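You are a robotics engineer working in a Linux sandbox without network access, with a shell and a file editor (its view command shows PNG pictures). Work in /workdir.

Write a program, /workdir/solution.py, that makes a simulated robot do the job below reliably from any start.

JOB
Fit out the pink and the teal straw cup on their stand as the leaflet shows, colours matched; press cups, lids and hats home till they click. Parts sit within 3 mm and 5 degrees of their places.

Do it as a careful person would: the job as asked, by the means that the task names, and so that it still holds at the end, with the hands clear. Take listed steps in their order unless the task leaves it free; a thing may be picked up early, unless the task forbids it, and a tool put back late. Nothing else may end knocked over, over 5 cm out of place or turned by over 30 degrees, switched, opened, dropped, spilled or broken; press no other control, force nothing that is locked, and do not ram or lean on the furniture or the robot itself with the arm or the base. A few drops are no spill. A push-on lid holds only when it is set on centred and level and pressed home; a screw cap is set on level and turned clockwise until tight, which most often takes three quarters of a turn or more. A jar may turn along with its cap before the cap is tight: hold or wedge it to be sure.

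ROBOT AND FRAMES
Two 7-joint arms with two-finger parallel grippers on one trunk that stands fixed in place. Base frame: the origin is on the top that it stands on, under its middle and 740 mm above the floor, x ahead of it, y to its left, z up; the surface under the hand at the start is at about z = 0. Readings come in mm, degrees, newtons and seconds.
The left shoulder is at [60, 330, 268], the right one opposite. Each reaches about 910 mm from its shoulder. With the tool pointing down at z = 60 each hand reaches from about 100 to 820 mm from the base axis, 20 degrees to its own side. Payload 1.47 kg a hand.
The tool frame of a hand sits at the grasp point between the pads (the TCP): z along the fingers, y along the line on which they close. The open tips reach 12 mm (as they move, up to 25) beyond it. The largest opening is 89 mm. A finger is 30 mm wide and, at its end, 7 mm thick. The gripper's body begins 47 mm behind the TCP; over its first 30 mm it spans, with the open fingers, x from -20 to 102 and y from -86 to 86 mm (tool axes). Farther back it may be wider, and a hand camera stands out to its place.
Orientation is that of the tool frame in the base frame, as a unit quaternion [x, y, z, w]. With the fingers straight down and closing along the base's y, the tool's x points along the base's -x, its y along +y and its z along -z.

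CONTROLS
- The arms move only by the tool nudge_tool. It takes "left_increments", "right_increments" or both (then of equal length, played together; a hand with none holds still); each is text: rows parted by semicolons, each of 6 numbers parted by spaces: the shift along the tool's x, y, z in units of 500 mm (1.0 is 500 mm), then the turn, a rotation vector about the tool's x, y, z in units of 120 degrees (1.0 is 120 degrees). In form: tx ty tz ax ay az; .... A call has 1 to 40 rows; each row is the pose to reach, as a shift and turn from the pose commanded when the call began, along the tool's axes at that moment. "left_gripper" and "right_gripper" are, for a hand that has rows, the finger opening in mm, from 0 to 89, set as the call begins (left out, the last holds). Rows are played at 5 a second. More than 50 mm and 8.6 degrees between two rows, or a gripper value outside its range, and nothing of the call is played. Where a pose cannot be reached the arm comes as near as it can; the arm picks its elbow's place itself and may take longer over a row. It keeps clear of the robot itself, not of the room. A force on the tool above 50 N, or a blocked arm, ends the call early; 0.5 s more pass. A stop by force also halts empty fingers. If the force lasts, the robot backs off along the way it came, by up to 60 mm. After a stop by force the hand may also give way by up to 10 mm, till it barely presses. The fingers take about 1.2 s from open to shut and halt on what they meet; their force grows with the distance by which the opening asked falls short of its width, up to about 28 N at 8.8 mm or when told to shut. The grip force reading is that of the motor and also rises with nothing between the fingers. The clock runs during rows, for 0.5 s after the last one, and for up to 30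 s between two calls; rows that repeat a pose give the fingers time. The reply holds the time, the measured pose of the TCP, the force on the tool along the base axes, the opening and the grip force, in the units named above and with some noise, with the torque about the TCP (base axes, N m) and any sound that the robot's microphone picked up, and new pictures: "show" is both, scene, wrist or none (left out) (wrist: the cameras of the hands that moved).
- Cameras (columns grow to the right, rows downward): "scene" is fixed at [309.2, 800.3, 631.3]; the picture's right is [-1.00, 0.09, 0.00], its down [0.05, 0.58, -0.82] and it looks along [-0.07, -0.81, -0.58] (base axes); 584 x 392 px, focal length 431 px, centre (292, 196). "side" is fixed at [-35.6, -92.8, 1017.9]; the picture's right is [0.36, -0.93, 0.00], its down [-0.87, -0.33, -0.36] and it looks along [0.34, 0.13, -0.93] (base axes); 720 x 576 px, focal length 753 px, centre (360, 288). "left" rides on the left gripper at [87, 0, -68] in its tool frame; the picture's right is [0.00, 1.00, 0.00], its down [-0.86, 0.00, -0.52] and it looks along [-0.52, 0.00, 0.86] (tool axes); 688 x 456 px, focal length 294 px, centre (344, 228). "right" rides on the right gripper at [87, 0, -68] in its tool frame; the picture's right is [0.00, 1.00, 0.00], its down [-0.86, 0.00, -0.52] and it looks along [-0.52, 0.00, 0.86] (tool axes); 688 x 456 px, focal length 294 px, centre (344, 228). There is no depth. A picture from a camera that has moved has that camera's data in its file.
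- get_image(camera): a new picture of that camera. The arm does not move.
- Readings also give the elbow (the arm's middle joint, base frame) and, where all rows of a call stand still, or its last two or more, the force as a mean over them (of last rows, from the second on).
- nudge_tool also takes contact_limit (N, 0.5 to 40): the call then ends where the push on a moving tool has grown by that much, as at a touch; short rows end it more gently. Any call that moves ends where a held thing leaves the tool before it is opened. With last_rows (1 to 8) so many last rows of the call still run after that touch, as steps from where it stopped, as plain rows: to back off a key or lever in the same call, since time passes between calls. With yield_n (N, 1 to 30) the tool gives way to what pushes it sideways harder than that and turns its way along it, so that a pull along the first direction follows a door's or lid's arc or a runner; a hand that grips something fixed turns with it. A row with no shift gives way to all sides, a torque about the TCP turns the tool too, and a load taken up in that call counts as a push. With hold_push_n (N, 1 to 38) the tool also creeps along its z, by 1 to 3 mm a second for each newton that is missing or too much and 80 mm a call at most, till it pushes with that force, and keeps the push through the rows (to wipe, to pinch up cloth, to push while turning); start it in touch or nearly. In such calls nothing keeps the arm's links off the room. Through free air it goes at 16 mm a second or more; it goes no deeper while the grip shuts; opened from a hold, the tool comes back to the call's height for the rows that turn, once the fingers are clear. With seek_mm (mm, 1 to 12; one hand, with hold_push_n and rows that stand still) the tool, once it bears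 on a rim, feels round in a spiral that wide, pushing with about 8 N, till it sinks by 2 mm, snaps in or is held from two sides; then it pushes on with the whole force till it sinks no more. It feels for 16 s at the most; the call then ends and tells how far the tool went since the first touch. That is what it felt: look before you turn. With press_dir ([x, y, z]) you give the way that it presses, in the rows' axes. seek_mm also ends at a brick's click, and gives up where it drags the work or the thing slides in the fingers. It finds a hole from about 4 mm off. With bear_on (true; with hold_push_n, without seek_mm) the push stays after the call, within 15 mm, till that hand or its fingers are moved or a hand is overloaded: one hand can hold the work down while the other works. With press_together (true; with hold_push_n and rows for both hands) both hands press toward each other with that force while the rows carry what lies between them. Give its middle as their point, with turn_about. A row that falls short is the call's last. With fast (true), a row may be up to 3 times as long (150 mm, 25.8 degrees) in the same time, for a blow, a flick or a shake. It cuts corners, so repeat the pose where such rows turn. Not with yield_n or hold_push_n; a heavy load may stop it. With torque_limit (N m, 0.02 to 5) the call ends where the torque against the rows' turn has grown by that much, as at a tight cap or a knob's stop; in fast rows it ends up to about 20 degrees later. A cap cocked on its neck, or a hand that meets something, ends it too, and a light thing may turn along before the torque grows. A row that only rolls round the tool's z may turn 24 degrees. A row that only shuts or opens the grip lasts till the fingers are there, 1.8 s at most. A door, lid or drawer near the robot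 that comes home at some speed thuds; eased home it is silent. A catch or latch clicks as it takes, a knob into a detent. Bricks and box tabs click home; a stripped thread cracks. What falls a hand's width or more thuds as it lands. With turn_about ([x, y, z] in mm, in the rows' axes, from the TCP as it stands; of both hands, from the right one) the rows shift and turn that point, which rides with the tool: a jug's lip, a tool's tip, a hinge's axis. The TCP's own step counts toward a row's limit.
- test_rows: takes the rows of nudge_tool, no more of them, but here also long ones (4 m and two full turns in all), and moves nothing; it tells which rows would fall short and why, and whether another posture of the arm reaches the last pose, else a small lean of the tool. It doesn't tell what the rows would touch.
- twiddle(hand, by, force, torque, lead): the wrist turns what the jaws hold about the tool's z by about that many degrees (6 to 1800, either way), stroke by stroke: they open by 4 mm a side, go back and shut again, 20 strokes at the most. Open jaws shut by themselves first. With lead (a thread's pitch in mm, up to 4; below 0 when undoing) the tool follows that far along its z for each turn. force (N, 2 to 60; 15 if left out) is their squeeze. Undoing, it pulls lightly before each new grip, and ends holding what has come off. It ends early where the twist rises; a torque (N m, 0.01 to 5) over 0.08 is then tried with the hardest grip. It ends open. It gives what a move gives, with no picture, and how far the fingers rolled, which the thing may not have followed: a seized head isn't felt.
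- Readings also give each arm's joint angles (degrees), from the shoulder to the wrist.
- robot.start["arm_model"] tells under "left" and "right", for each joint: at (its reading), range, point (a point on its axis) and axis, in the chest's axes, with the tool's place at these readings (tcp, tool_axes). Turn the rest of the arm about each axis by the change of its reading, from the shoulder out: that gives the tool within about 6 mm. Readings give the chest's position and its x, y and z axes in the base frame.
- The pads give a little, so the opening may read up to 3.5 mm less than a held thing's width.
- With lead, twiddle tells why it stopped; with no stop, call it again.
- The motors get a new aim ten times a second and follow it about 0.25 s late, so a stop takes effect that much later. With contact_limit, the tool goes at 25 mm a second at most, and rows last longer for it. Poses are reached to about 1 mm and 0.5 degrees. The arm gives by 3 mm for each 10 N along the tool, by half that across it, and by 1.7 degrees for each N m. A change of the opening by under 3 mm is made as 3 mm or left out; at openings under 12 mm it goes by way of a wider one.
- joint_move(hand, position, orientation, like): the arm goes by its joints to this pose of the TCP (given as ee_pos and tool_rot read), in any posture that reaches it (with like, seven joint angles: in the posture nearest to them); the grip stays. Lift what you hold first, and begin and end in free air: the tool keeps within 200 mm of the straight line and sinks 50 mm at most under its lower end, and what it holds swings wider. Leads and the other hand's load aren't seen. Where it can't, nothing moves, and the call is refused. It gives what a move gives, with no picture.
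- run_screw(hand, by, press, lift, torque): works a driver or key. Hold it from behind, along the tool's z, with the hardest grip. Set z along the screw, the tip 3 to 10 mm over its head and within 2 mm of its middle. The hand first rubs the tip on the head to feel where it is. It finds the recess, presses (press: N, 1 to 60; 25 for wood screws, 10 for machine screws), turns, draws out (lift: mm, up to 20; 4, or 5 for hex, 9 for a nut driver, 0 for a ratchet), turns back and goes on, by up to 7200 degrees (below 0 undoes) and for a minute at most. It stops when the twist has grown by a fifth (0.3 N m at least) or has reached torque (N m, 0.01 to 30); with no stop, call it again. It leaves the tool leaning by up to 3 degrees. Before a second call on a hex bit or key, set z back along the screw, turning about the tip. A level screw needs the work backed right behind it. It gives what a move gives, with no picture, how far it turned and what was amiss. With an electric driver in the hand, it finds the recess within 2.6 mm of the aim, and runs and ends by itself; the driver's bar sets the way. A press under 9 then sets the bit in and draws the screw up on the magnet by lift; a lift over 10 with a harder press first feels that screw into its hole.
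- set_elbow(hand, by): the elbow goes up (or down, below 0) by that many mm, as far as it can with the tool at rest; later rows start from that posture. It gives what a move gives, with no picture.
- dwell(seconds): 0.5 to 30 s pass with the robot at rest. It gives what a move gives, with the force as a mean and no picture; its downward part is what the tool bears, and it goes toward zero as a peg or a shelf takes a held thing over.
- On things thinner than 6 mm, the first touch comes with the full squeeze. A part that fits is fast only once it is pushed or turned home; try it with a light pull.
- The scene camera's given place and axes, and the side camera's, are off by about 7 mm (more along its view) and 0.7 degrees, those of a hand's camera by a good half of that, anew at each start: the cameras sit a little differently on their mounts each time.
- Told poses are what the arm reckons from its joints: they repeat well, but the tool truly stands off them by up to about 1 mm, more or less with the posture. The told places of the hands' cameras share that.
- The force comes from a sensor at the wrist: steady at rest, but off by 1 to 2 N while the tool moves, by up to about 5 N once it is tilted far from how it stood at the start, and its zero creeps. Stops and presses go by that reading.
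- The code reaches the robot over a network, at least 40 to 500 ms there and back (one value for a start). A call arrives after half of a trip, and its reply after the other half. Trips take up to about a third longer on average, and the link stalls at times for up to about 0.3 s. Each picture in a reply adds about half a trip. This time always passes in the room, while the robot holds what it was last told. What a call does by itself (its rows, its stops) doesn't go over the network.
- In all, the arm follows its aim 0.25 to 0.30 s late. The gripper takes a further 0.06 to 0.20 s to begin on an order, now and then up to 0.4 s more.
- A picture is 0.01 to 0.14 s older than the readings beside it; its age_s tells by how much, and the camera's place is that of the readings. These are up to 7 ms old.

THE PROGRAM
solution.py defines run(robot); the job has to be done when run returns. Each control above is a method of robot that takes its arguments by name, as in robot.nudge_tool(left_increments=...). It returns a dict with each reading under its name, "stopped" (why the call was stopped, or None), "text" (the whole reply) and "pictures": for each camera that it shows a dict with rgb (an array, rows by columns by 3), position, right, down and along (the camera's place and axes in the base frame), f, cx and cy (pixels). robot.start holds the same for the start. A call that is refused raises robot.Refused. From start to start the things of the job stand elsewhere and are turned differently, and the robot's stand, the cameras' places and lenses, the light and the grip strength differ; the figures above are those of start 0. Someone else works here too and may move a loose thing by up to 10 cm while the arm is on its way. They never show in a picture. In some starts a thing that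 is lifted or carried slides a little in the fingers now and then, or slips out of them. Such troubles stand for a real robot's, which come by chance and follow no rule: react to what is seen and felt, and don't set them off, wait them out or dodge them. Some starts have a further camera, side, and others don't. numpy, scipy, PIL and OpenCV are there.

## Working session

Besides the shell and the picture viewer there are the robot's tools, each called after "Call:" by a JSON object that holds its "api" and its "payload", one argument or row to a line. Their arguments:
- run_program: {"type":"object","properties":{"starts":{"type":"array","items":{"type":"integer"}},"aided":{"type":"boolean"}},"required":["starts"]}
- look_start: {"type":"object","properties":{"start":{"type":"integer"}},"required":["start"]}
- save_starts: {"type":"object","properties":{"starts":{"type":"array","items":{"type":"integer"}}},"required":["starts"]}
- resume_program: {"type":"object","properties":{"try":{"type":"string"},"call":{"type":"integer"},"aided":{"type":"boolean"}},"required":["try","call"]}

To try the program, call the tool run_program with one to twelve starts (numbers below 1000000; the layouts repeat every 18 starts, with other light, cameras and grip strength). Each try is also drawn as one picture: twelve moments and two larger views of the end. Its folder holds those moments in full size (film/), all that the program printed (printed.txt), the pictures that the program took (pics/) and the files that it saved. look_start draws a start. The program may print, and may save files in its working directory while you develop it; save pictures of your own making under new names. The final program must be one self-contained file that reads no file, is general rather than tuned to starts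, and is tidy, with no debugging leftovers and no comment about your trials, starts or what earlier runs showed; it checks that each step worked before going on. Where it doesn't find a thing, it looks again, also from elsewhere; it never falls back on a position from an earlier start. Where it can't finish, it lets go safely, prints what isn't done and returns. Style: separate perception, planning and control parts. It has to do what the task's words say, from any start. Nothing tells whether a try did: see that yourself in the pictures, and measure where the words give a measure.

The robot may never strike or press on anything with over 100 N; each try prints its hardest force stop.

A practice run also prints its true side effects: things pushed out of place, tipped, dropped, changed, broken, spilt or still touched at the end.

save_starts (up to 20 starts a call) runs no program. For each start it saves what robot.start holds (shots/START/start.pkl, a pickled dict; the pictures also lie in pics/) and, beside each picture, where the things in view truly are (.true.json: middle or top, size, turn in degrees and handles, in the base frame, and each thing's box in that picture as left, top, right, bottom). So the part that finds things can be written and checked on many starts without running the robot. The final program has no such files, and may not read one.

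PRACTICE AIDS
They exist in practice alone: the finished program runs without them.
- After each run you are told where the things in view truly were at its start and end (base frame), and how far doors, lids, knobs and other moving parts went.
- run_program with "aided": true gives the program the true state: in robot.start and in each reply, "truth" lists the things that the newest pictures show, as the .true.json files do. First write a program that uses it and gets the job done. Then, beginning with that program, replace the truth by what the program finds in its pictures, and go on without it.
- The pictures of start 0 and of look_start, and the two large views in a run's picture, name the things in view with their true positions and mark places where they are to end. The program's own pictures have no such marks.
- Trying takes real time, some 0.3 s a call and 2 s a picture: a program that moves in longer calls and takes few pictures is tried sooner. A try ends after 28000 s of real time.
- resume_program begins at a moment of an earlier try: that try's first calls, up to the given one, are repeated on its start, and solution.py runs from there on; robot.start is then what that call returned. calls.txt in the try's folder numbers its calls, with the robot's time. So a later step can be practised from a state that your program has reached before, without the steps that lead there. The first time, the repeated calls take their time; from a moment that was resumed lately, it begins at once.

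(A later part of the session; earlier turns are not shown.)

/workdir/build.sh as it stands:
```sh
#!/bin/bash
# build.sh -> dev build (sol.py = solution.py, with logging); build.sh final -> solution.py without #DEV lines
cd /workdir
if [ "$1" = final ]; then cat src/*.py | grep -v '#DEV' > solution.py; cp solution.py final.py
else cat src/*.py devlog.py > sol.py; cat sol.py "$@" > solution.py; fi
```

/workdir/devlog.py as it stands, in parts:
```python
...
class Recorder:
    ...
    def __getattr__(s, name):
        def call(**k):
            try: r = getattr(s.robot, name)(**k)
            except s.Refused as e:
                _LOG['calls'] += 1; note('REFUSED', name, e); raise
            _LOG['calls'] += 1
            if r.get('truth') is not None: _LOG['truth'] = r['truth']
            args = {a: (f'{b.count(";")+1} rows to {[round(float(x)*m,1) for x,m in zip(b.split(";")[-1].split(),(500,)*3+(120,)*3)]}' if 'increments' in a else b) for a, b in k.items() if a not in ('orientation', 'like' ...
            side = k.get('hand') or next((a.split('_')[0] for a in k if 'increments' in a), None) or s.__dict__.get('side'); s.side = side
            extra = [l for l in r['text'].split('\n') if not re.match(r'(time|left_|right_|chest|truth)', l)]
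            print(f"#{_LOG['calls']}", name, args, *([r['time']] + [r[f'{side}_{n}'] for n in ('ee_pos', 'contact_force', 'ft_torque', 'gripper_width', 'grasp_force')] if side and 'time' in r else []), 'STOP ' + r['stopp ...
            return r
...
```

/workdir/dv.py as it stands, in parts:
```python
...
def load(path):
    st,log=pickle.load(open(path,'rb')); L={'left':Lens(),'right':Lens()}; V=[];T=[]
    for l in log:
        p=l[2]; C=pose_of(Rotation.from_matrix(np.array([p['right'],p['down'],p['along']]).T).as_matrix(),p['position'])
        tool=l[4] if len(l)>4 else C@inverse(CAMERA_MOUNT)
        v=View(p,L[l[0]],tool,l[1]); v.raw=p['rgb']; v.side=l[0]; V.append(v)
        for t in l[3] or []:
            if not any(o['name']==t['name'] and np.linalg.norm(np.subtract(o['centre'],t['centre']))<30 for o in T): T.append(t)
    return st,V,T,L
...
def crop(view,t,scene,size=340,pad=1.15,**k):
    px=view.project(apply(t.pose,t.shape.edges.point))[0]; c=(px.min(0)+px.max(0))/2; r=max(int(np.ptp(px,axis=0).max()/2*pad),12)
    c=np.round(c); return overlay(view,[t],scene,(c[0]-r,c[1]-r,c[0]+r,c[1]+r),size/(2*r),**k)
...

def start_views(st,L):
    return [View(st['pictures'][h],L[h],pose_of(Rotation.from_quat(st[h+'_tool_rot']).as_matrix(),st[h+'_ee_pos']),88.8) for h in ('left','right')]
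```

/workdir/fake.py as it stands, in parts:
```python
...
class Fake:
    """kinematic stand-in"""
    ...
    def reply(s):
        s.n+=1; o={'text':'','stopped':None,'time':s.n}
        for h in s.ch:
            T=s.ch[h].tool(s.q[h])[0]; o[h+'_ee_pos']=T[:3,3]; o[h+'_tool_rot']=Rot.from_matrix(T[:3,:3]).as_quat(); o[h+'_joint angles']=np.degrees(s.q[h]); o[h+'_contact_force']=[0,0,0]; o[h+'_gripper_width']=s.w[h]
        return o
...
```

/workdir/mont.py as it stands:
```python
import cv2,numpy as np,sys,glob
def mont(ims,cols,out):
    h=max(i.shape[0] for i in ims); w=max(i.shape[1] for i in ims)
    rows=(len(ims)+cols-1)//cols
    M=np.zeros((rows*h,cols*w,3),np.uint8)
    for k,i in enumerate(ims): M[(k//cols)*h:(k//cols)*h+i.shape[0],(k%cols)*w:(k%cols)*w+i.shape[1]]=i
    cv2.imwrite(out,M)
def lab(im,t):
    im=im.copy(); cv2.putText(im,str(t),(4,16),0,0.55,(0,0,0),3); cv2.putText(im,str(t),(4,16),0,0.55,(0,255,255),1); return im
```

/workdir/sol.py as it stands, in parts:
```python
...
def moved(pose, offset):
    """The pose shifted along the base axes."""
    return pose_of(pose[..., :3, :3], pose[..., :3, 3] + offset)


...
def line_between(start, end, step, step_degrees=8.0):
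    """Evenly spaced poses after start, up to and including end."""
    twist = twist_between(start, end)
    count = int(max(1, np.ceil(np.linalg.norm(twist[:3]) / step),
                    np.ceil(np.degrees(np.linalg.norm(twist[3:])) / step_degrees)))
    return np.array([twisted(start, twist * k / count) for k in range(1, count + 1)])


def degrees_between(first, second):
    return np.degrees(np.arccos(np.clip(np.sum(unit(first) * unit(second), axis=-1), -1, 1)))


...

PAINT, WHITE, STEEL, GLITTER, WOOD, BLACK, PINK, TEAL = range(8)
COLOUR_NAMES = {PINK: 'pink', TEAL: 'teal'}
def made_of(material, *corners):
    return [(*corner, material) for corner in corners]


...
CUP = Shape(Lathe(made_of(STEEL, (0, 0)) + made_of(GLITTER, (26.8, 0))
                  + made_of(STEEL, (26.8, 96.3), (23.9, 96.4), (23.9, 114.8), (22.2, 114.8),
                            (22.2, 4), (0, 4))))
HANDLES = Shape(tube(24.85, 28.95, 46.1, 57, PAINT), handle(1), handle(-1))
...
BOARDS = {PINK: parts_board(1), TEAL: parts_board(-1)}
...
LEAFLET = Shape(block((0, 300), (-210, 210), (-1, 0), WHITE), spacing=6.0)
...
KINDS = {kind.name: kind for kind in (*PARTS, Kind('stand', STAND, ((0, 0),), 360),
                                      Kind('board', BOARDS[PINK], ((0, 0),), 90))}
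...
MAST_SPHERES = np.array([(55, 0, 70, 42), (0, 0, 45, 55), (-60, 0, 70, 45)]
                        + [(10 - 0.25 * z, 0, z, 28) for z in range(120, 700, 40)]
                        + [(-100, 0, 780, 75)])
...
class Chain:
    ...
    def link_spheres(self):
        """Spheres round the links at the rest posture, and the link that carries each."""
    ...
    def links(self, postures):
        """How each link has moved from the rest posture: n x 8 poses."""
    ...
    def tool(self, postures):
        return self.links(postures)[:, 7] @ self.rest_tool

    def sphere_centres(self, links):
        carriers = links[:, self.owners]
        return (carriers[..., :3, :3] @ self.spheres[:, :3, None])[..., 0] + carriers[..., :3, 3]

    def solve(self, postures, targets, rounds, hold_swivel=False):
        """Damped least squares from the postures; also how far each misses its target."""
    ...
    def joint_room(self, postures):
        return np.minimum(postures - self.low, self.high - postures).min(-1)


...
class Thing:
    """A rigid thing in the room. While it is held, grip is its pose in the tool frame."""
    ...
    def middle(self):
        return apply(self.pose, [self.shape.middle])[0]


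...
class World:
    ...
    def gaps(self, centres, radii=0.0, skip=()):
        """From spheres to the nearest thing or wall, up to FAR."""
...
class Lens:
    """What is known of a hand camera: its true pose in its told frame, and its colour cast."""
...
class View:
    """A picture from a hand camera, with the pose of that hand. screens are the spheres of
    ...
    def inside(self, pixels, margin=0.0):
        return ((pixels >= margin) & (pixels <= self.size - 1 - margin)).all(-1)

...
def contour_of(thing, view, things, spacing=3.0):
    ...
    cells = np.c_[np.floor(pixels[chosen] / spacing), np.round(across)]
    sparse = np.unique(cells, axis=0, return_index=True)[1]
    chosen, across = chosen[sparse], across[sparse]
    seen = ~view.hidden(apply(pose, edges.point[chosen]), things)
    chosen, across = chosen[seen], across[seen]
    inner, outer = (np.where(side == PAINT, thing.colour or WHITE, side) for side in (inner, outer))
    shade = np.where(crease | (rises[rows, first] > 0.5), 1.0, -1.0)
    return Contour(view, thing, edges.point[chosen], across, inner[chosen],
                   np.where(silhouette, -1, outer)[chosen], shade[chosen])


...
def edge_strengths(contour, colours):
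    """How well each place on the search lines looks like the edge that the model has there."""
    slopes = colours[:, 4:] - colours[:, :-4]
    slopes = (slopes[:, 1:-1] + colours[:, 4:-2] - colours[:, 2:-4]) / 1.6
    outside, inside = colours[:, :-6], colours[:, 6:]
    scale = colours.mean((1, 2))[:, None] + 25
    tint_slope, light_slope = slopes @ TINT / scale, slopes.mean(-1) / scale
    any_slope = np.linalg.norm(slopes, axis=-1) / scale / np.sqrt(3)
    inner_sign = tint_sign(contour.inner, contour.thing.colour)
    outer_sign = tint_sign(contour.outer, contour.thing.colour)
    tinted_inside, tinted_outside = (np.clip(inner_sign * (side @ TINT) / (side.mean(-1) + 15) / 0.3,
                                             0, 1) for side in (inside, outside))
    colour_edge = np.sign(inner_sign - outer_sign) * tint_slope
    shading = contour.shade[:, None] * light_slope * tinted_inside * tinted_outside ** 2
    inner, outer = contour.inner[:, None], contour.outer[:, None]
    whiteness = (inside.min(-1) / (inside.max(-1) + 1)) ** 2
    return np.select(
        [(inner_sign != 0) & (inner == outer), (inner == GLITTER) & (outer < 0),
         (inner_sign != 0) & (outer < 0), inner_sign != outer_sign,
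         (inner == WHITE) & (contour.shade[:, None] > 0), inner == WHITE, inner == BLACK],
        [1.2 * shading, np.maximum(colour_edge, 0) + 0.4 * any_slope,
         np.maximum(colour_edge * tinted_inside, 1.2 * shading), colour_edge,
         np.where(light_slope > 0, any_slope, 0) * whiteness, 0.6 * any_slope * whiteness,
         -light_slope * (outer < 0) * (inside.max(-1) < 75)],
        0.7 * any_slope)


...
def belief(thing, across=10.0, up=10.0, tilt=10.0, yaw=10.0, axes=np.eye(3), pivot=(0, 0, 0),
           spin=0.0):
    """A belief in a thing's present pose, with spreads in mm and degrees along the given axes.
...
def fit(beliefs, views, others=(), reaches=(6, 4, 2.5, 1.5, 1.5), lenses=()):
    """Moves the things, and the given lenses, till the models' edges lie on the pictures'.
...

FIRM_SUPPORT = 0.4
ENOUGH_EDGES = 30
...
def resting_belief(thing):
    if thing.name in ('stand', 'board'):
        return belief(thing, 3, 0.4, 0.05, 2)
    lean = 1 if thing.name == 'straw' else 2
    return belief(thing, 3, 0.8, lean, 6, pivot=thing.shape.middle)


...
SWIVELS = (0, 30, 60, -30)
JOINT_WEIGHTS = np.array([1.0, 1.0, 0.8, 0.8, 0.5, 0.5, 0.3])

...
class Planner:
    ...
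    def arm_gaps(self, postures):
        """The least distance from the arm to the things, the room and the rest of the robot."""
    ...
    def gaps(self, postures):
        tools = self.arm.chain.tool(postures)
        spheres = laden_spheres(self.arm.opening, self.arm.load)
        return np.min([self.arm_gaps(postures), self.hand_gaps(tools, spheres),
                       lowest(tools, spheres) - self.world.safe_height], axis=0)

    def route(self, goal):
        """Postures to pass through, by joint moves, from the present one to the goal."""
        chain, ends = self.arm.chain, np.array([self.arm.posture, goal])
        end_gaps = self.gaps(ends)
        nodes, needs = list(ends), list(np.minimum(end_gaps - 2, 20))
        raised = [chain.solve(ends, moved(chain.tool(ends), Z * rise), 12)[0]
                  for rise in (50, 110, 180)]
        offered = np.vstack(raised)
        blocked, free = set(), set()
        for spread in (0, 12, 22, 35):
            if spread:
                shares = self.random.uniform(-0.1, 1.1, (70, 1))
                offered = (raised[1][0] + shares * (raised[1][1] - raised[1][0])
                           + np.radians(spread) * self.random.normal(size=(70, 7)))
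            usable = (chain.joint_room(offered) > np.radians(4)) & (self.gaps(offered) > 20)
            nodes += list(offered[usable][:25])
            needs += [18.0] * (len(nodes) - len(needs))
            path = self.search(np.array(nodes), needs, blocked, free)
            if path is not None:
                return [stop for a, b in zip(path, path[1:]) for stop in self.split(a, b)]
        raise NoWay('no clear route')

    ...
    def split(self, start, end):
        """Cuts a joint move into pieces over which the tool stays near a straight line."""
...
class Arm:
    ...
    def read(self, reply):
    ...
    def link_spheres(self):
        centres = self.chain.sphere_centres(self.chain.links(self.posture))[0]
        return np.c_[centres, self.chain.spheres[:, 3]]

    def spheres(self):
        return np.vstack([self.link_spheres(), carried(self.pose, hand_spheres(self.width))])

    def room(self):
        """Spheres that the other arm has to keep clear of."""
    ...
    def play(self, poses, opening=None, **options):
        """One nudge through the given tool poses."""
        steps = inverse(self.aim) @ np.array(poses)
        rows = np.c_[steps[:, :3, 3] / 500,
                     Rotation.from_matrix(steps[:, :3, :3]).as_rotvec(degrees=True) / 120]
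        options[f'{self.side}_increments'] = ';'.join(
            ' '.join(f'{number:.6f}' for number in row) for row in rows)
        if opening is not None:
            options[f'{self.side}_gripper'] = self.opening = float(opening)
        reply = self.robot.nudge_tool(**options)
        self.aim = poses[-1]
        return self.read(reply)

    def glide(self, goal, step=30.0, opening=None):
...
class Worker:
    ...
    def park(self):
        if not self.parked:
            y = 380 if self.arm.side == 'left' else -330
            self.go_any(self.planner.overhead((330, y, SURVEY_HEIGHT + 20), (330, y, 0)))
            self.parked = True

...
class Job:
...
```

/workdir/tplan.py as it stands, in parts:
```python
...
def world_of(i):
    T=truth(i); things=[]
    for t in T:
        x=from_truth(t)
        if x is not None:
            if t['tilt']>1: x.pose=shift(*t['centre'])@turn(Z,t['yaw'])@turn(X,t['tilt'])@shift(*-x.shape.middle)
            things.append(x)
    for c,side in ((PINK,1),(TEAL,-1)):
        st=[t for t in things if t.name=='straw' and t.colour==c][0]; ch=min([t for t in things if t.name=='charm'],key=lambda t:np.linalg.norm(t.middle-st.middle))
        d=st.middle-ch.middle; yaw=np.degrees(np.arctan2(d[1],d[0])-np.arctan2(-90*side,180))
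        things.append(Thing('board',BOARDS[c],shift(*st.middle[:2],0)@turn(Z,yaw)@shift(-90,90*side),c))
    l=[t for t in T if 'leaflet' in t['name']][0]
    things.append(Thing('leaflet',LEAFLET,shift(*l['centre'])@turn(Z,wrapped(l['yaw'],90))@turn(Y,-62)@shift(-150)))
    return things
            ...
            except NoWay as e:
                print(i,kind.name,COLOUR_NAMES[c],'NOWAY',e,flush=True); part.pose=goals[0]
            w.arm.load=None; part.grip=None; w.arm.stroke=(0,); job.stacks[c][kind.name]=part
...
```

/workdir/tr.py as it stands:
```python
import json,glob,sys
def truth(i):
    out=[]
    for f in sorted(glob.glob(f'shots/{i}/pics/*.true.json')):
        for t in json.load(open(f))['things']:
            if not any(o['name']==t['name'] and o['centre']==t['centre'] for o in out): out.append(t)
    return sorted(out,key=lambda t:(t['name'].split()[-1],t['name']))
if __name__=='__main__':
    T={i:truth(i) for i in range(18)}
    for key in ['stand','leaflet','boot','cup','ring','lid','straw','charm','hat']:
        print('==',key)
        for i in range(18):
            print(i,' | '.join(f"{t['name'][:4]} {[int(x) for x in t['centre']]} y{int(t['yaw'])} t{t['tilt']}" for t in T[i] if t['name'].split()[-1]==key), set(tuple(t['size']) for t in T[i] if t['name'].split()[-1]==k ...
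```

```bash
cd /workdir/runs/009_start1 && cat dev.txt | cut -c1-900; sed -n '33,66p' replies.txt | cut -c1-420
```

```text
#25 survey <boardp [328.0, -220.0, 31.6] t0.0 h-0> <boardt [324.7, 328.0, 31.5] t0.0 h-1> <handlesp [413.1, -170.2, 40.7] t0.0 h90> <handlest [408.9, 276.2, 40.4] t0.0 h89> <boott [219.0, 192.9, 18.7] t12.7 h-90> <bootp [242.9, -145.2, 21.4] t0.0 h-0> <lidp [322.9, -190.1, 17.7] t0.0 h0> <lidt [319.7, 325.2, 17.6] t0.0 h0> <cupt [331.2, 403.2, 65.9] t0.0 h0> <cupp [333.1, -295.6, 66.6] t0.0 h0> <charm [234.6, 329.8, 21.3] t0.0 h29> <strawp [418.0, -310.0, 90.0] t0.1 h0> <charm [237.8, -220.2, 21.4] t0.0 h30> <strawt [416.6, 416.4, 89.2] t0.1 h0> <hatt [262.9, 177.4, 7.8] t103.0 h-86> <hatp [288.1, -74.8, 7.9] t105.7 h97>
#26 === GRASP <bootp [242.9, -145.2, 21.4] t0.0 h-0> cost 3.9 w59.6 open78 lean 30/30 grip [19.2, 0.0, 32.8] q [11.0, 5.0, 30.0, 145.0, 3.0, 59.0, 9.0] [27.0, 28.0, 30.0, 113.0, -3.0, 70.0, 25.0] cpu 44
#33 still <bootp [242.9, -145.2, 21.4] t0.0 h-0> <bootp [243.2, -146.0, 21.1] t0.4 h0> [0.84/497]
#50 lineup <bootp [259.9, 20.1, 56.1] t0.4 h5> true [260.0, 21.0, 56.0] t0 y-86.0 moved [-0.57, -0.73, 0.2, -0.25, 0.27, 0.26] [0.52/296] [0.55/862] <stand [328.1, 26.6, 12.6] t0.1 h5> true [328.0, 26.0, 13.0] t0 y5.0
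#53 felt True 0.9
#59 result <bootp [261.0, 21.3, 29.2] t0.3 h4> true [261.0, 22.0, 29.0] t0 y-86.0 off [0.76, 0.09, 0.65] [0.76/357] [0.53/778]
#61 === GRASP <boott [219.0, 192.9, 18.7] t12.7 h-90> cost 5.1 w59.6 open78 lean 24/15 grip [-15.0, -0.0, 33.8] q [75.0, -10.0, -30.0, 161.0, -12.0, 52.0, -154.0] [7.0, 20.0, 30.0, 125.0, 4.0, 46.0, -126.0] cpu 56
#70 still <boott [219.0, 192.9, 18.7] t12.7 h-90> <boott [218.7, 192.6, 19.3] t13.0 h-91> [0.75/469]
#85 lineup <boott [395.8, 31.1, 56.3] t0.8 h-40> true [396.0, 31.0, 56.0] t1 y131.0 moved [0.4, -0.82, -0.03, -0.3, -0.72, -0.44] [0.57/351] [0.59/802] <stand [327.6, 26.2, 12.1] t0.1 h4> true [328.0, 26.0, 13.0] t0 y5.0
#88 felt True 1.8
#94 result <boott [395.7, 31.2, 28.7] t0.5 h-41> true [396.0, 32.0, 29.0] t0 y131.0 off [0.58, -0.13, 0.72] [0.62/384] [0.64/834]
#96 === GRASP <cupp [333.1, -295.6, 66.6] t0.0 h0> cost 2.5 w53.6 open72 lean 0/0 grip [0.0, 0.0, 93.7] q [-20.0, -31.0, 30.0, 165.0, 21.0, 44.0, 51.0] [0.0, 0.0, 60.0, 141.0, -1.0, 39.0, 56.0] cpu 58
#104 still <cupp [333.1, -295.6, 66.6] t0.0 h0> <cupp [334.4, -296.9, 64.9] t2.7 h1> [0.39/606]
#33 get_image {'camera': 'right'}  
#34 nudge_tool {'right_increments': '1 rows to [-0.0, 0.7, 5.3, -0.2, -0.0, -0.4]'} 82.2 [260.3, -135.7, 81.0] [0.7, -0.4, 1.4] [0.1, 0.0, -0.05] 78.0 0.0  ["right joints allow a turn about the tool's z of: [160.0, -180.0]", 'head pan, tilt: [10.1, 58.7]']
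#35 nudge_tool {'contact_limit': 5, 'right_increments': '9 rows to [0.0, -0.0, 40.0, -0.0, 0.0, 0.0]'} 84.6 [242.7, -146.6, 45.6] [0.7, -0.4, 1.1] [0.09, 0.03, -0.06] 78.0 0.0  ["right joints allow a turn about the tool's z of: [160.0, -180.0]", 'head pan, tilt: [10.1, 58.7]']
#36 dwell {'seconds': 0.5} 85.8 [242.9, -146.6, 45.9] [0.7, -0.4, 1.1] [0.08, 0.03, -0.06] 78.0 0.0  ['head pan, tilt: [10.1, 58.7]']
#37 nudge_tool {'right_increments': '2 rows to [0.0, 0.0, 0.0, 0.0, 0.0, 0.0]', 'right_gripper': 49.6} 87.5 [242.9, -146.6, 45.9] [0.8, -0.4, 1.3] [0.09, 0.04, -0.06] 58.8 22.6  ["right joints allow a turn about the tool's z of: [160.0, -180.0]", 'head pan, tilt: [10.1, 58.7]']
#38 dwell {'seconds': 0.5} 88.6 [242.9, -146.6, 45.9] [0.8, -0.4, 1.4] [0.08, 0.04, -0.07] 58.8 23.0  ['head pan, tilt: [10.1, 58.7]']
#39 nudge_tool {'right_increments': '5 rows to [-25.0, 0.0, -43.3, 0.0, 0.0, 0.0]'} 90.3 [242.5, -146.3, 96.4] [0.7, -0.6, 0.5] [0.11, 0.05, -0.06] 58.8 22.8  ["right joints allow a turn about the tool's z of: [170.0, -180.0]", 'head pan, tilt: [10.1, 58.7]']
#40 nudge_tool {'right_increments': '4 rows to [-45.8, 0.0, -79.3, 0.0, 0.0, 0.0]'} 91.8 [242.4, -146.6, 187.5] [0.7, -0.3, 0.5] [0.06, 0.05, -0.04] 58.8 22.9  ["right joints allow a turn about the tool's z of: [210.0, -180.0]", 'head pan, tilt: [10.1, 58.7]']
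#41 joint_move {'hand': 'right'} 93.4 [259.6, 20.9, 187.6] [0.6, -0.4, 0.8] [0.1, 0.0, -0.05] 58.8 22.7  ['head pan, tilt: [10.1, 58.7]']
#42 nudge_tool {'right_increments': '4 rows to [53.7, -0.1, 92.6, 0.0, -0.0, -0.0]'} 94.8 [260.2, 20.4, 80.5] [0.7, -0.2, 0.8] [0.07, 0.03, -0.04] 58.8 23.1  ["right joints allow a turn about the tool's z of: [160.0, -240.0]", 'head pan, tilt: [10.1, 58.7]']
#43 dwell {'seconds': 0.5} 96.0 [260.3, 20.2, 80.7] [0.7, -0.2, 0.9] [0.08, 0.03, -0.04] 58.8 23.2  ['head pan, tilt: [10.1, 58.7]']
#44 get_image {'camera': 'right'}  
#45 joint_move {'hand': 'left'} 99.2 [561.2, 495.8, 272.7] [0.2, -0.2, -0.1] [0.03, 0.01, 0.01] 88.7 0.1  ['head pan, tilt: [10.1, 58.7]']
#46 joint_move {'hand': 'left'} 101.6 [518.7, 289.9, 221.3] [0.2, -0.4, 0.1] [0.06, 0.04, 0.03] 88.7 0.0  ['head pan, tilt: [10.1, 58.7]']
#47 joint_move {'hand': 'left'} 103.2 [260.6, 189.0, 167.8] [0.6, -0.6, -0.1] [0.09, 0.07, -0.04] 88.7 0.0  ['head pan, tilt: [10.1, 58.7]']
#48 nudge_tool {'left_increments': '2 rows to [19.9, -0.0, 26.5, 0.0, -0.0, -0.0]'} 105.1 [259.7, 188.9, 135.6] [0.2, -0.5, 0.3] [0.08, 0.02, -0.03] 88.7 0.1  ["left joints allow a turn about the tool's z of: [30.0, -320.0]", 'head pan, tilt: [10.1, 58.7]']
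#49 dwell {'seconds': 0.5} 106.2 [259.8, 188.9, 135.7] [0.2, -0.5, 0.5] [0.1, 0.02, -0.03] 88.7 0.2  ['head pan, tilt: [10.1, 58.7]']
#50 get_image {'camera': 'left'}  
#51 nudge_tool {'right_increments': '2 rows to [7.4, -0.1, 10.8, -0.1, 0.3, -0.1]'} 107.7 [260.2, 20.6, 67.5] [1.0, -0.3, 0.7] [0.07, 0.07, -0.06] 58.8 22.6  ["right joints allow a turn about the tool's z of: [160.0, -240.0]", 'head pan, tilt: [10.1, 58.7]']
#52 dwell {'seconds': 0.5} 108.8 [260.0, 20.6, 67.7] [0.8, -0.3, 0.9] [0.07, 0.04, -0.05] 58.8 22.6  ['head pan, tilt: [10.1, 58.7]']
#53 nudge_tool {'contact_limit': 4, 'right_increments': '6 rows to [8.7, -0.0, 15.2, -0.0, -0.0, -0.0]'} 110.8 [260.8, 20.9, 54.1] [0.9, -0.4, 1.7] [0.09, 0.03, -0.04] 58.8 22.7 STOP stopped in row 6 (right hand): the force on the tool changed by as much as was asked; the commanded pose now lies on the row's line, as far along as the tool got ["right joints allow a turn about the tool's z of: [160.0, -240.0]", 'head 
#54 nudge_tool {'right_increments': '2 rows to [0.0, 0.0, 0.0, 0.0, 0.0, 0.0]', 'right_gripper': 68.6} 112.3 [260.8, 20.9, 54.0] [0.8, -0.3, 1.1] [0.09, 0.03, -0.04] 68.0 0.1  ["right joints allow a turn about the tool's z of: [160.0, -240.0]", 'head pan, tilt: [10.1, 58.7]']
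#55 nudge_tool {'right_increments': '4 rows to [-24.8, 0.1, -43.4, 0.0, 0.0, 0.0]'} 113.7 [260.5, 20.8, 104.1] [0.6, -0.3, 1.1] [0.08, 0.03, -0.05] 68.0 0.1  ["right joints allow a turn about the tool's z of: [160.0, -250.0]", 'head pan, tilt: [10.1, 58.7]']
#56 dwell {'seconds': 0.5} 114.9 [260.6, 20.7, 103.9] [0.6, -0.4, 1.0] [0.1, 0.03, -0.06] 68.0 0.0  ['head pan, tilt: [10.1, 58.7]']
#57 get_image {'camera': 'right'}  
#58 dwell {'seconds': 0.5} 116.2 [260.6, 20.7, 104.0] [0.6, -0.3, 1.2] [0.09, 0.03, -0.05] 68.0 0.0  ['head pan, tilt: [10.1, 58.7]']
#59 get_image {'camera': 'left'}  
#60 nudge_tool {'right_increments': '3 rows to [-36.4, 0.1, -63.6, 0.0, 0.0, 0.0]'} 118.0 [260.4, 21.3, 177.7] [0.9, -0.1, 1.0] [0.08, 0.07, -0.05] 68.0 0.0  ["right joints allow a turn about the tool's z of: [150.0, -260.0]", 'head pan, tilt: [10.1, 58.7]']
#61 joint_move {'hand': 'right'} 121.3 [357.3, -302.3, 296.5] [0.5, -0.3, 0.8] [0.08, 0.01, -0.04] 68.0 0.0  ['head pan, tilt: [10.1, 58.7]']
#62 nudge_tool {'left_increments': '2 rows to [-19.9, -0.0, -26.5, 0.0, 0.0, 0.0]'} 133.3 [259.6, 189.7, 168.5] [-0.2, -0.4, 0.1] [0.07, -0.02, 0.0] 88.7 0.2  ["left joints allow a turn about the tool's z of: [50.0, -310.0]", 'head pan, tilt: [10.1, 58.7]']
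#63 joint_move {'hand': 'left'} 135.5 [477.6, 150.4, 214.7] [0.0, -0.6, 0.4] [0.07, 0.05, 0.05] 88.7 0.0  ['head pan, tilt: [10.1, 58.7]']
#64 joint_move {'hand': 'left'} 137.7 [223.6, 175.0, 179.2] [0.1, -0.6, -0.5] [0.11, 0.03, -0.02] 88.7 0.1  ['head pan, tilt: [10.1, 58.7]']
#65 dwell {'seconds': 0.5} 138.9 [224.3, 175.0, 179.3] [0.3, -0.6, -0.2] [0.1, 0.05, -0.01] 88.7 0.2  ['head pan, tilt: [10.1, 58.7]']
#66 get_image {'camera': 'left'}  
```

```bash
cd /workdir && cat >> dv.py <<'E'

import glob
def run_views(run):
    d=glob.glob(f'runs/*{run}*')[0]; return d,{v['call']:v for v in pickle.load(open(d+'/views.pkl','rb'))}
def get_view(run,call,lenses=None):
    d,R=run_views(run); r=R[call]
    f=sorted(glob.glob(f'{d}/pics/{call:03d}_{r["side"]}.png'))[0]
    rgb=cv2.cvtColor(cv2.imread(f),cv2.COLOR_BGR2RGB)
    lens=Lens(r['error'] if lenses is None else lenses[r['side']],r['gains'])
    v=View({'rgb':rgb,'f':294.1,'cx':344.,'cy':228.},lens,r['tool'],r['screens']); v.raw=rgb; v.side=r['side']; v.truth=r['truth']
    things=[Thing(n,BOARDS[c] if n=='board' else LEAFLET if n=='leaflet' else KINDS[n].shape,p,c,g) for n,c,p,g in r['things']]
    return v,things
def pick(things,name,colour=None,near=None):
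    c=[t for t in things if t.name==name and (colour is None or t.colour==colour)]
    return c[0] if near is None else min(c,key=lambda t:np.linalg.norm(t.middle-near))
def sheet(ims,cols=3):
    h=max(i.shape[0] for i in ims); w=max(i.shape[1] for i in ims)
    ims=[cv2.copyMakeBorder(i,0,h-i.shape[0],0,w-i.shape[1],cv2.BORDER_CONSTANT) for i in ims]
    ims+= [0*ims[0]]*(-len(ims)%cols)
    return np.vstack([np.hstack(ims[k:k+cols]) for k in range(0,len(ims),cols)])
E
sed -i 's/v=View(p,L\[l\[0\]\],tool,l\[1\])/v=View(p,L[l[0]],tool,carried(tool,finger_spheres(l[1])))/; s/def start_views(st,L):/def start_views(st,L):\n    T={h:pose_of(Rotation.from_quat(st[h+"_tool_rot"]).as_matrix(),st[h+"_ee_pos"]) for h in L}\n    return [View(st["pictures"][h],L[h],T[h],carried(T[h],finger_spheres(88.8))) for h in ("left","right")]/' dv.py
cat > t.py <<'E'
from dv import *
d,R=run_views('009_start1'); print(list(R))
ims=[]
for c,n in ((100,'cup'),(104,'cup'),(44,'boot'),(50,'boot')):
    c=min(R,key=lambda k:abs(k-c))
    v,T=get_view('009_start1',c); t=pick(T,n,PINK); ims.append(crop(v,t,T,480,1.3))
cv2.imwrite('v/a.png',sheet(ims,2))
E
python3 t.py
```

```text
[3, 6, 9, 13, 16, 19, 22, 25, 29, 33, 44, 50, 57, 59, 66, 70, 81, 85, 92, 94, 100, 104]Traceback (most recent call last):
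  File "/workdir/t.py", line 6, in <module>
    v,T=get_view('009_start1',c); t=pick(T,n,PINK); ims.append(crop(v,t,T,480,1.3))
        ~~~~~~~~^^^^^^^^^^^^^^^^
  File "/workdir/dv.py", line 53, in get_view
    f=sorted(glob.glob(f'{d}/pics/{call:03d}_{r["side"]}.png'))[0]
      ~~~~~~~~~~~~~~~~~~~~~~~~~~~~~~~~~~~~~~~~~~~~~~~~~~~~~~~~~^^^
IndexError: list index out of range
```

View /workdir/v/a.png

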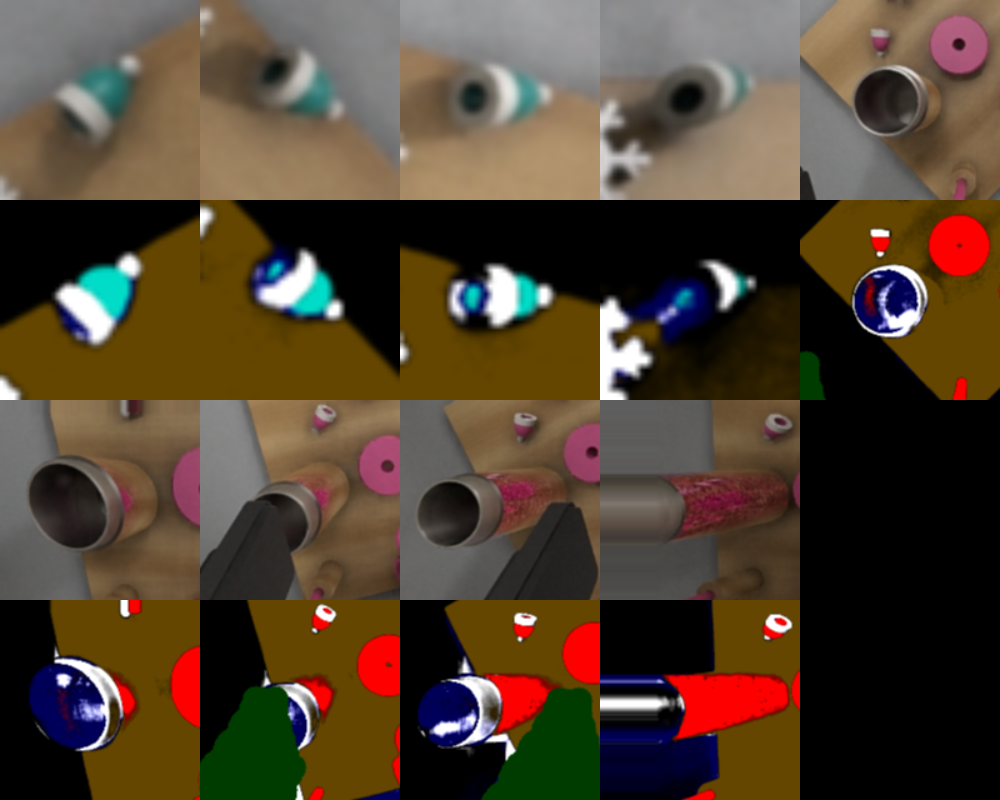

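```bash
cd /workdir && ls runs/009_start1/pics | grep png | tr '\n' ' '
```

```text
000_left.png 000_right.png 000_scene.png 000_side.png 003_left.png 007_right.png 010_right.png 015_right.png 019_right.png 022_left.png 026_left.png 029_left.png 035_right.png 039_right.png 053_right.png 061_left.png 069_right.png 071_left.png 080_left.png 085_left.png 098_left.png 102_right.png 110_left.png 112_right.png 119_right.png 124_right.png 
```

```bash
cd /workdir && python3 - <<'E'
s=open('dv.py').read()
s=s.replace("""f=sorted(glob.glob(f'{d}/pics/{call:03d}_{r["side"]}.png'))[0]""","""f=[x for x in sorted(glob.glob(f'{d}/pics/*.png'),key=lambda x:int(x.split('/')[-1].split('_')[0])) if '/000_' not in x][list(R).index(call)-len(R)]""")
open('dv.py','w').write(s)
E
python3 t.py
```

```text
[3, 6, 9, 13, 16, 19, 22, 25, 29, 33, 44, 50, 57, 59, 66, 70, 81, 85, 92, 94, 100, 104]
```

View /workdir/v/a.png

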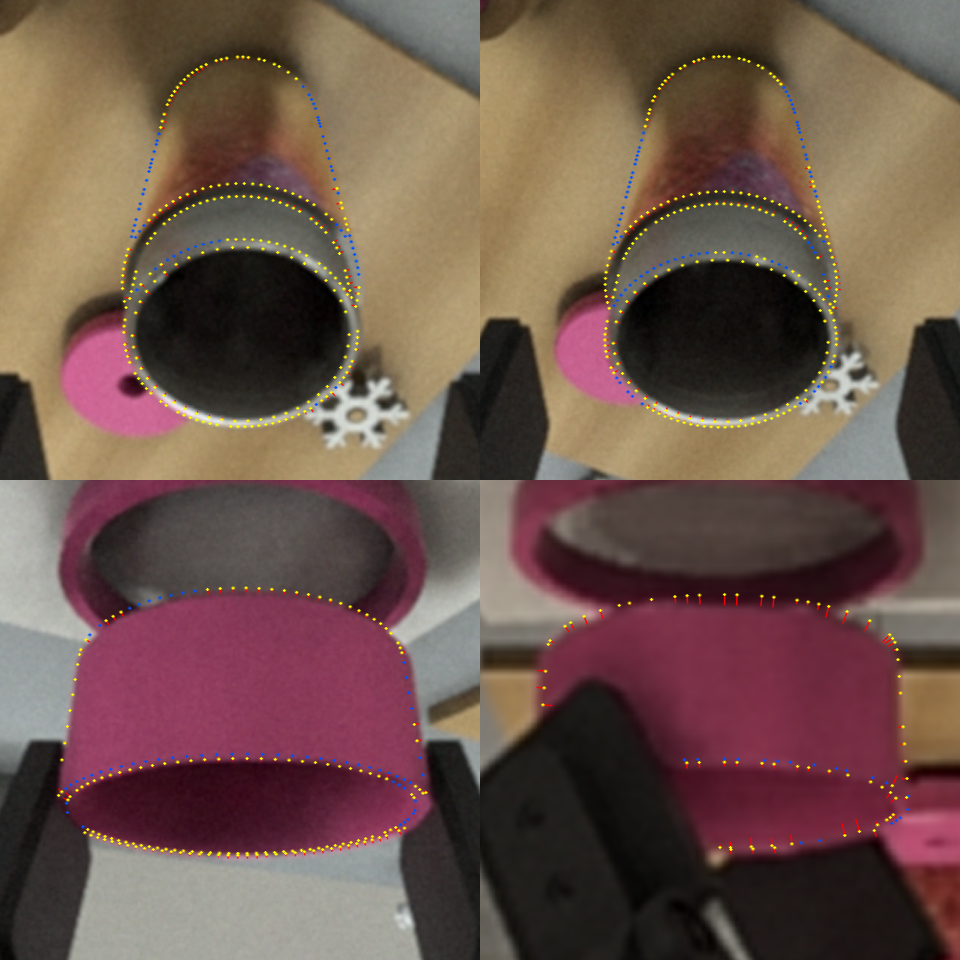

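```bash
cd /workdir && cat > ed.py <<'E'
def sub(f,a,b,n=1):
    f='/workdir/src/'+[x for x in __import__('os').listdir('/workdir/src') if x.startswith(f)][0]
    s=open(f).read(); assert a in s,(f,a); open(f,'w').write(s.replace(a,b) if n==0 else s.replace(a,b,n))
def between(f,a,b,new):
    f='/workdir/src/'+[x for x in __import__('os').listdir('/workdir/src') if x.startswith(f)][0]
    s=open(f).read(); i=s.index(a); j=s.index(b,i+1) if b else len(s); open(f,'w').write(s[:i]+new+s[j:])
E
python3 - <<'E'
from ed import *
sub('20',"PAINT, WHITE, STEEL, GLITTER, WOOD, BLACK, PINK, TEAL = range(8)","PAINT, WHITE, STEEL, HOLLOW, GLITTER, WOOD, BLACK, PINK, TEAL = range(9)")
sub('20','''(23.9, 114.8), (22.2, 114.8),
                            (22.2, 4), (0, 4))))''','''(23.9, 114.8))
                  + made_of(HOLLOW, (22.2, 114.8), (22.2, 4), (0, 4))))''')
sub('40',"np.where(silhouette, -1, outer)[chosen]","np.where(silhouette & (outer != HOLLOW), -1, outer)[chosen]")
sub('40',"inner == WHITE, inner == BLACK],","inner == WHITE, inner == BLACK,\n         outer == HOLLOW, inner == HOLLOW],")
sub('40',"(inside.max(-1) < 75)],","(inside.max(-1) < 75), light_slope, 0 * light_slope],")
sub('47',"FIRM_SUPPORT = 0.4","FIRM_SUPPORT = 0.3")
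sub('47',"lean = 1 if thing.name == 'straw' else 2\n","lean = 0.3 if abs(thing.pose[2, 2]) > 0.999 else 2\n")
sub('60','''        self.aim = poses[-1]
        return self.read(reply)
''','''        path, self.aim = [self.aim, *poses], poses[-1]
        self.read(reply)
        if 'as far along as the tool got' in reply['text']:
            self.aim = nearest_on(path, self.pose)
        return reply
''')
sub('10','''def degrees_between''','''def nearest_on(path, pose):
    """The pose on a path, straight from pose to pose, that lies nearest to the given one."""
    poses = np.vstack([line_between(start, end, 0.1) for start, end in zip(path, path[1:])])
    return poses[np.linalg.norm(poses[:, :3, 3] - pose[:3, 3], axis=1).argmin()]


def degrees_between''')
s=open('devlog.py').read().replace("(time|left_|right_|chest|truth)","(time|left|right|chest|truth|head pan)"); open('devlog.py','w').write(s)
E
./build.sh; cat > t.py <<'E'
from dv import *
V=[get_view('009_start1',c) for c in (100,104)]; T=V[0][1]; V=[v for v,_ in V]
t=pick(T,'cup',PINK); p0=t.pose
for off in ([0,0,0],[2,0,0],[0,-2,0],[-2,2,0],[0,4,0],[15,0,0],[0,30,0]):
    t.pose=moved(p0,off); f=fit([resting_belief(t)],V,T)[0]; print(off,t.middle.round(1),round(degrees_between(t.pose[:3,2],Z),1),round(f.support,2),f.count)
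E
python3 t.py
```

```text
Traceback (most recent call last):
  File "/workdir/t.py", line 2, in <module>
    V=[get_view('009_start1',c) for c in (100,104)]; T=V[0][1]; V=[v for v,_ in V]
       ~~~~~~~~^^^^^^^^^^^^^^^^
  File "/workdir/dv.py", line 57, in get_view
    things=[Thing(n,BOARDS[c] if n=='board' else LEAFLET if n=='leaflet' else KINDS[n].shape,p,c,g) for n,c,p,g in r['things']]
                    ~~~~~~^^^
KeyError: 6
```

```bash
cd /workdir && python3 - <<'E'
from ed import *
sub('20',"STEEL, HOLLOW, GLITTER, WOOD, BLACK, PINK, TEAL =","STEEL, GLITTER, WOOD, BLACK, PINK, TEAL, HOLLOW =")
E
./build.sh; python3 t.py; cat > t2.py <<'E'
from tplan import *
E
sed -i "s/    l=\[t for t in T if 'leaflet' in t\['name'\]\]\[0\]/    l=([t for t in T if 'leaflet' in t['name']]+[{'centre':[560,0,133],'yaw':-90}])[0]/" tplan.py
python3 - <<'E'
s=open('/workdir/tplan.py').read()
s=s.replace("print(i,kind.name,COLOUR_NAMES[c],'NOWAY',e,flush=True);","print(i,kind.name,COLOUR_NAMES[c],'NOWAY',e,np.degrees(w.arm.posture).round(),w.arm.pose[:3,3].round(),w.planner.gaps(np.array([w.arm.posture,g.way.posture])),np.degrees(g.way.posture).round(),flush=True);")
open('/workdir/tplan.py','w').write(s)
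E
python3 tplan.py 1 | grep NO
```

```text
[0, 0, 0] [ 332.6 -295.3   65.6] 0.1 0.39 594
[2, 0, 0] [ 333.  -294.8   64. ] 0.5 0.4 536
[0, -2, 0] [ 332.8 -296.9   66.7] 1.0 0.45 605
[-2, 2, 0] [ 332.2 -295.3   65.8] 0.2 0.47 588
[0, 4, 0] [ 332.2 -295.3   65.9] 0.2 0.47 594
[15, 0, 0] [ 347.3 -295.9   67.4] 0.3 0.08 585
[0, 30, 0] [ 333.9 -266.    66.7] 0.0 0.05 593
1 straw teal NOWAY no clear route [ 18. -25. -26. 125. -11.  78. -78.] [416. 416. 309.] [ 22.59726278 -71.50104753] [ 17. -22. -28. 139. -12.  61. -79.]
1 hat pink NOWAY no way to take the hat and bring it there [  -7.   16.    0.  146.   86.  101. -161.] [ 396. -114.  206.] [-10.06157125  22.4670651 ] [ -55.  -34.   37.  152. -157.  -59.  -67.]
```

```bash
cd /workdir && python3 - <<'E'
from ed import *
sub('47',"lean = 0.3 if abs(thing.pose[2, 2]) > 0.999 else 2\n    return belief(thing, 3, 0.8, lean,","rise, lean = (0.3, 0.1) if abs(thing.pose[2, 2]) > 0.99999 else (0.8, 2)\n    return belief(thing, 3, rise, lean,")
s=open('/workdir/tplan.py').read()
s=s.replace("w.planner.gaps(np.array([w.arm.posture,g.way.posture])),np.degrees(g.way.posture).round(),","w.planner.gaps(np.linspace(w.arm.posture,way.posture,15)).round(),w.planner.arm_gaps(np.linspace(w.arm.posture,way.posture,15)).round(),np.degrees(way.posture).round(),way.tool[:3,3],")
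open('/workdir/tplan.py','w').write(s)
E
./build.sh; python3 tplan.py 1 | grep NO
```

```text
1 straw teal NOWAY no clear route [ 18. -25. -26. 125. -11.  78. -78.] [416. 416. 309.] [23. 16. 11.  6.  3.  1.  0.  0.  1.  2.  3.  5.  6.  8. 15.] [23. 16. 11.  6.  3.  1.  0.  0.  1.  2.  3.  5.  6.  8. 15.] [ 11.  -7.  29. 108.   3.  78. -76.] [395.74123947  31.92659051 321.40558908]
1 hat pink NOWAY no way to take the hat and bring it there [  -7.   16.    0.  146.   86.  101. -161.] [ 396. -114.  206.] [-10.  -4.   3.  10.  19.  29.  22.  17.  15.  16.  22.  32.  45.  50.  41.] [43. 46. 49. 50. 50. 50. 50. 50. 50. 50. 50. 50. 50. 50. 50.] [-19.  -8.  58. 121.   7.  64. -19.] [395.74123947  31.92659051 232.89249024]
```

```bash
cd /workdir && cat > t.py <<'E'
from tplan import *
job=Job(Fake(1,M)); W=job.world; W.things=world_of(1); W.safe_height=125
w,h=job.workers['left'],job.workers['right']; h.park(); print(np.degrees(h.arm.posture).round(), h.arm.link_spheres()[8:12].round())
Q=np.radians(np.linspace([18,-25,-26,125,-11,78,-78],[11,-7,29,108,3,78,-76],5)); ch=w.arm.chain
for q in Q:
    C=ch.sphere_centres(ch.links(q))[0]; g=W.gaps(C,ch.spheres[:,3]); k=g[4:].argmin()+4; F=np.vstack([MAST_SPHERES,h.arm.room()]); D=np.linalg.norm(C[:,None]-F[:,:3],axis=-1)-ch.spheres[:,3:]-F[:,3]; a,b=np.unravel_index(D.argmin(),D.shape)
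    print(g[k].round(),C[k].round(),D.min().round(),C[a].round(),F[b].round())
E
python3 t.py
```

```text
[-16. -15.  30. 119. -10. 100. 147.] [[  14. -316.  452.   52.]
 [  24. -306.  512.   52.]
 [  38. -296.  563.   53.]
 [  47. -335.  568.   53.]]
22.0 [415. 418. 584.] 201.0 [ 38. 263. 268.] [-50.   0. 240.  28.]
3.0 [435. 318. 603.] 201.0 [ 41. 263. 268.] [-50.   0. 240.  28.]
-2.0 [439. 216. 608.] 201.0 [ 43. 262. 268.] [-50.   0. 240.  28.]
2.0 [425. 118. 604.] 202.0 [ 45. 262. 268.] [-50.   0. 240.  28.]
18.0 [393.  30. 598.] 148.0 [394.  30. 528.] [ 376. -207.  537.   46.]
```

```bash
cd /workdir && python3 - <<'E'
from ed import *
between('50',"        raised = [chain.solve","            usable = (chain.joint_room(offered)",'''        direct = np.linspace(*ends, 3)
        offered = np.vstack([chain.solve(direct, moved(chain.tool(direct), detour), 12)[0]
                             for detour in DETOURS])
        seeds, blocked, free = offered, set(), set()
        for spread in (0, 10, 18, 28, 40):
            if spread:
                first, second = seeds[self.random.integers(len(seeds), size=(2, 90))]
                offered = (first + self.random.random((90, 1)) * (second - first)
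                           + np.radians(spread) * self.random.normal(size=(90, 7)))
''')
sub('50',"JOINT_WEIGHTS =","DETOURS = np.array([(0, 0, 50), (0, 0, 110), (0, 0, 180), (-70, 0, 10), (-70, 0, 60), (80, 0, 60)])\nJOINT_WEIGHTS =")
E
./build.sh; python3 tplan.py 1 | grep NO
```

```text
1 hat pink NOWAY no way to take the hat and bring it there [-10.  23.  30.  83.  22.  93.  63.] [514. -87. 299.] [15. 29. 40. 50. 50. 50. 50. 50. 50. 50. 50. 50. 50. 43. 41.] [15. 29. 40. 50. 50. 50. 50. 50. 50. 50. 50. 50. 50. 50. 50.] [ -19.   -8.   58.  121.    7.   64. -139.] [395.74123947  31.92659051 232.89249024]
```

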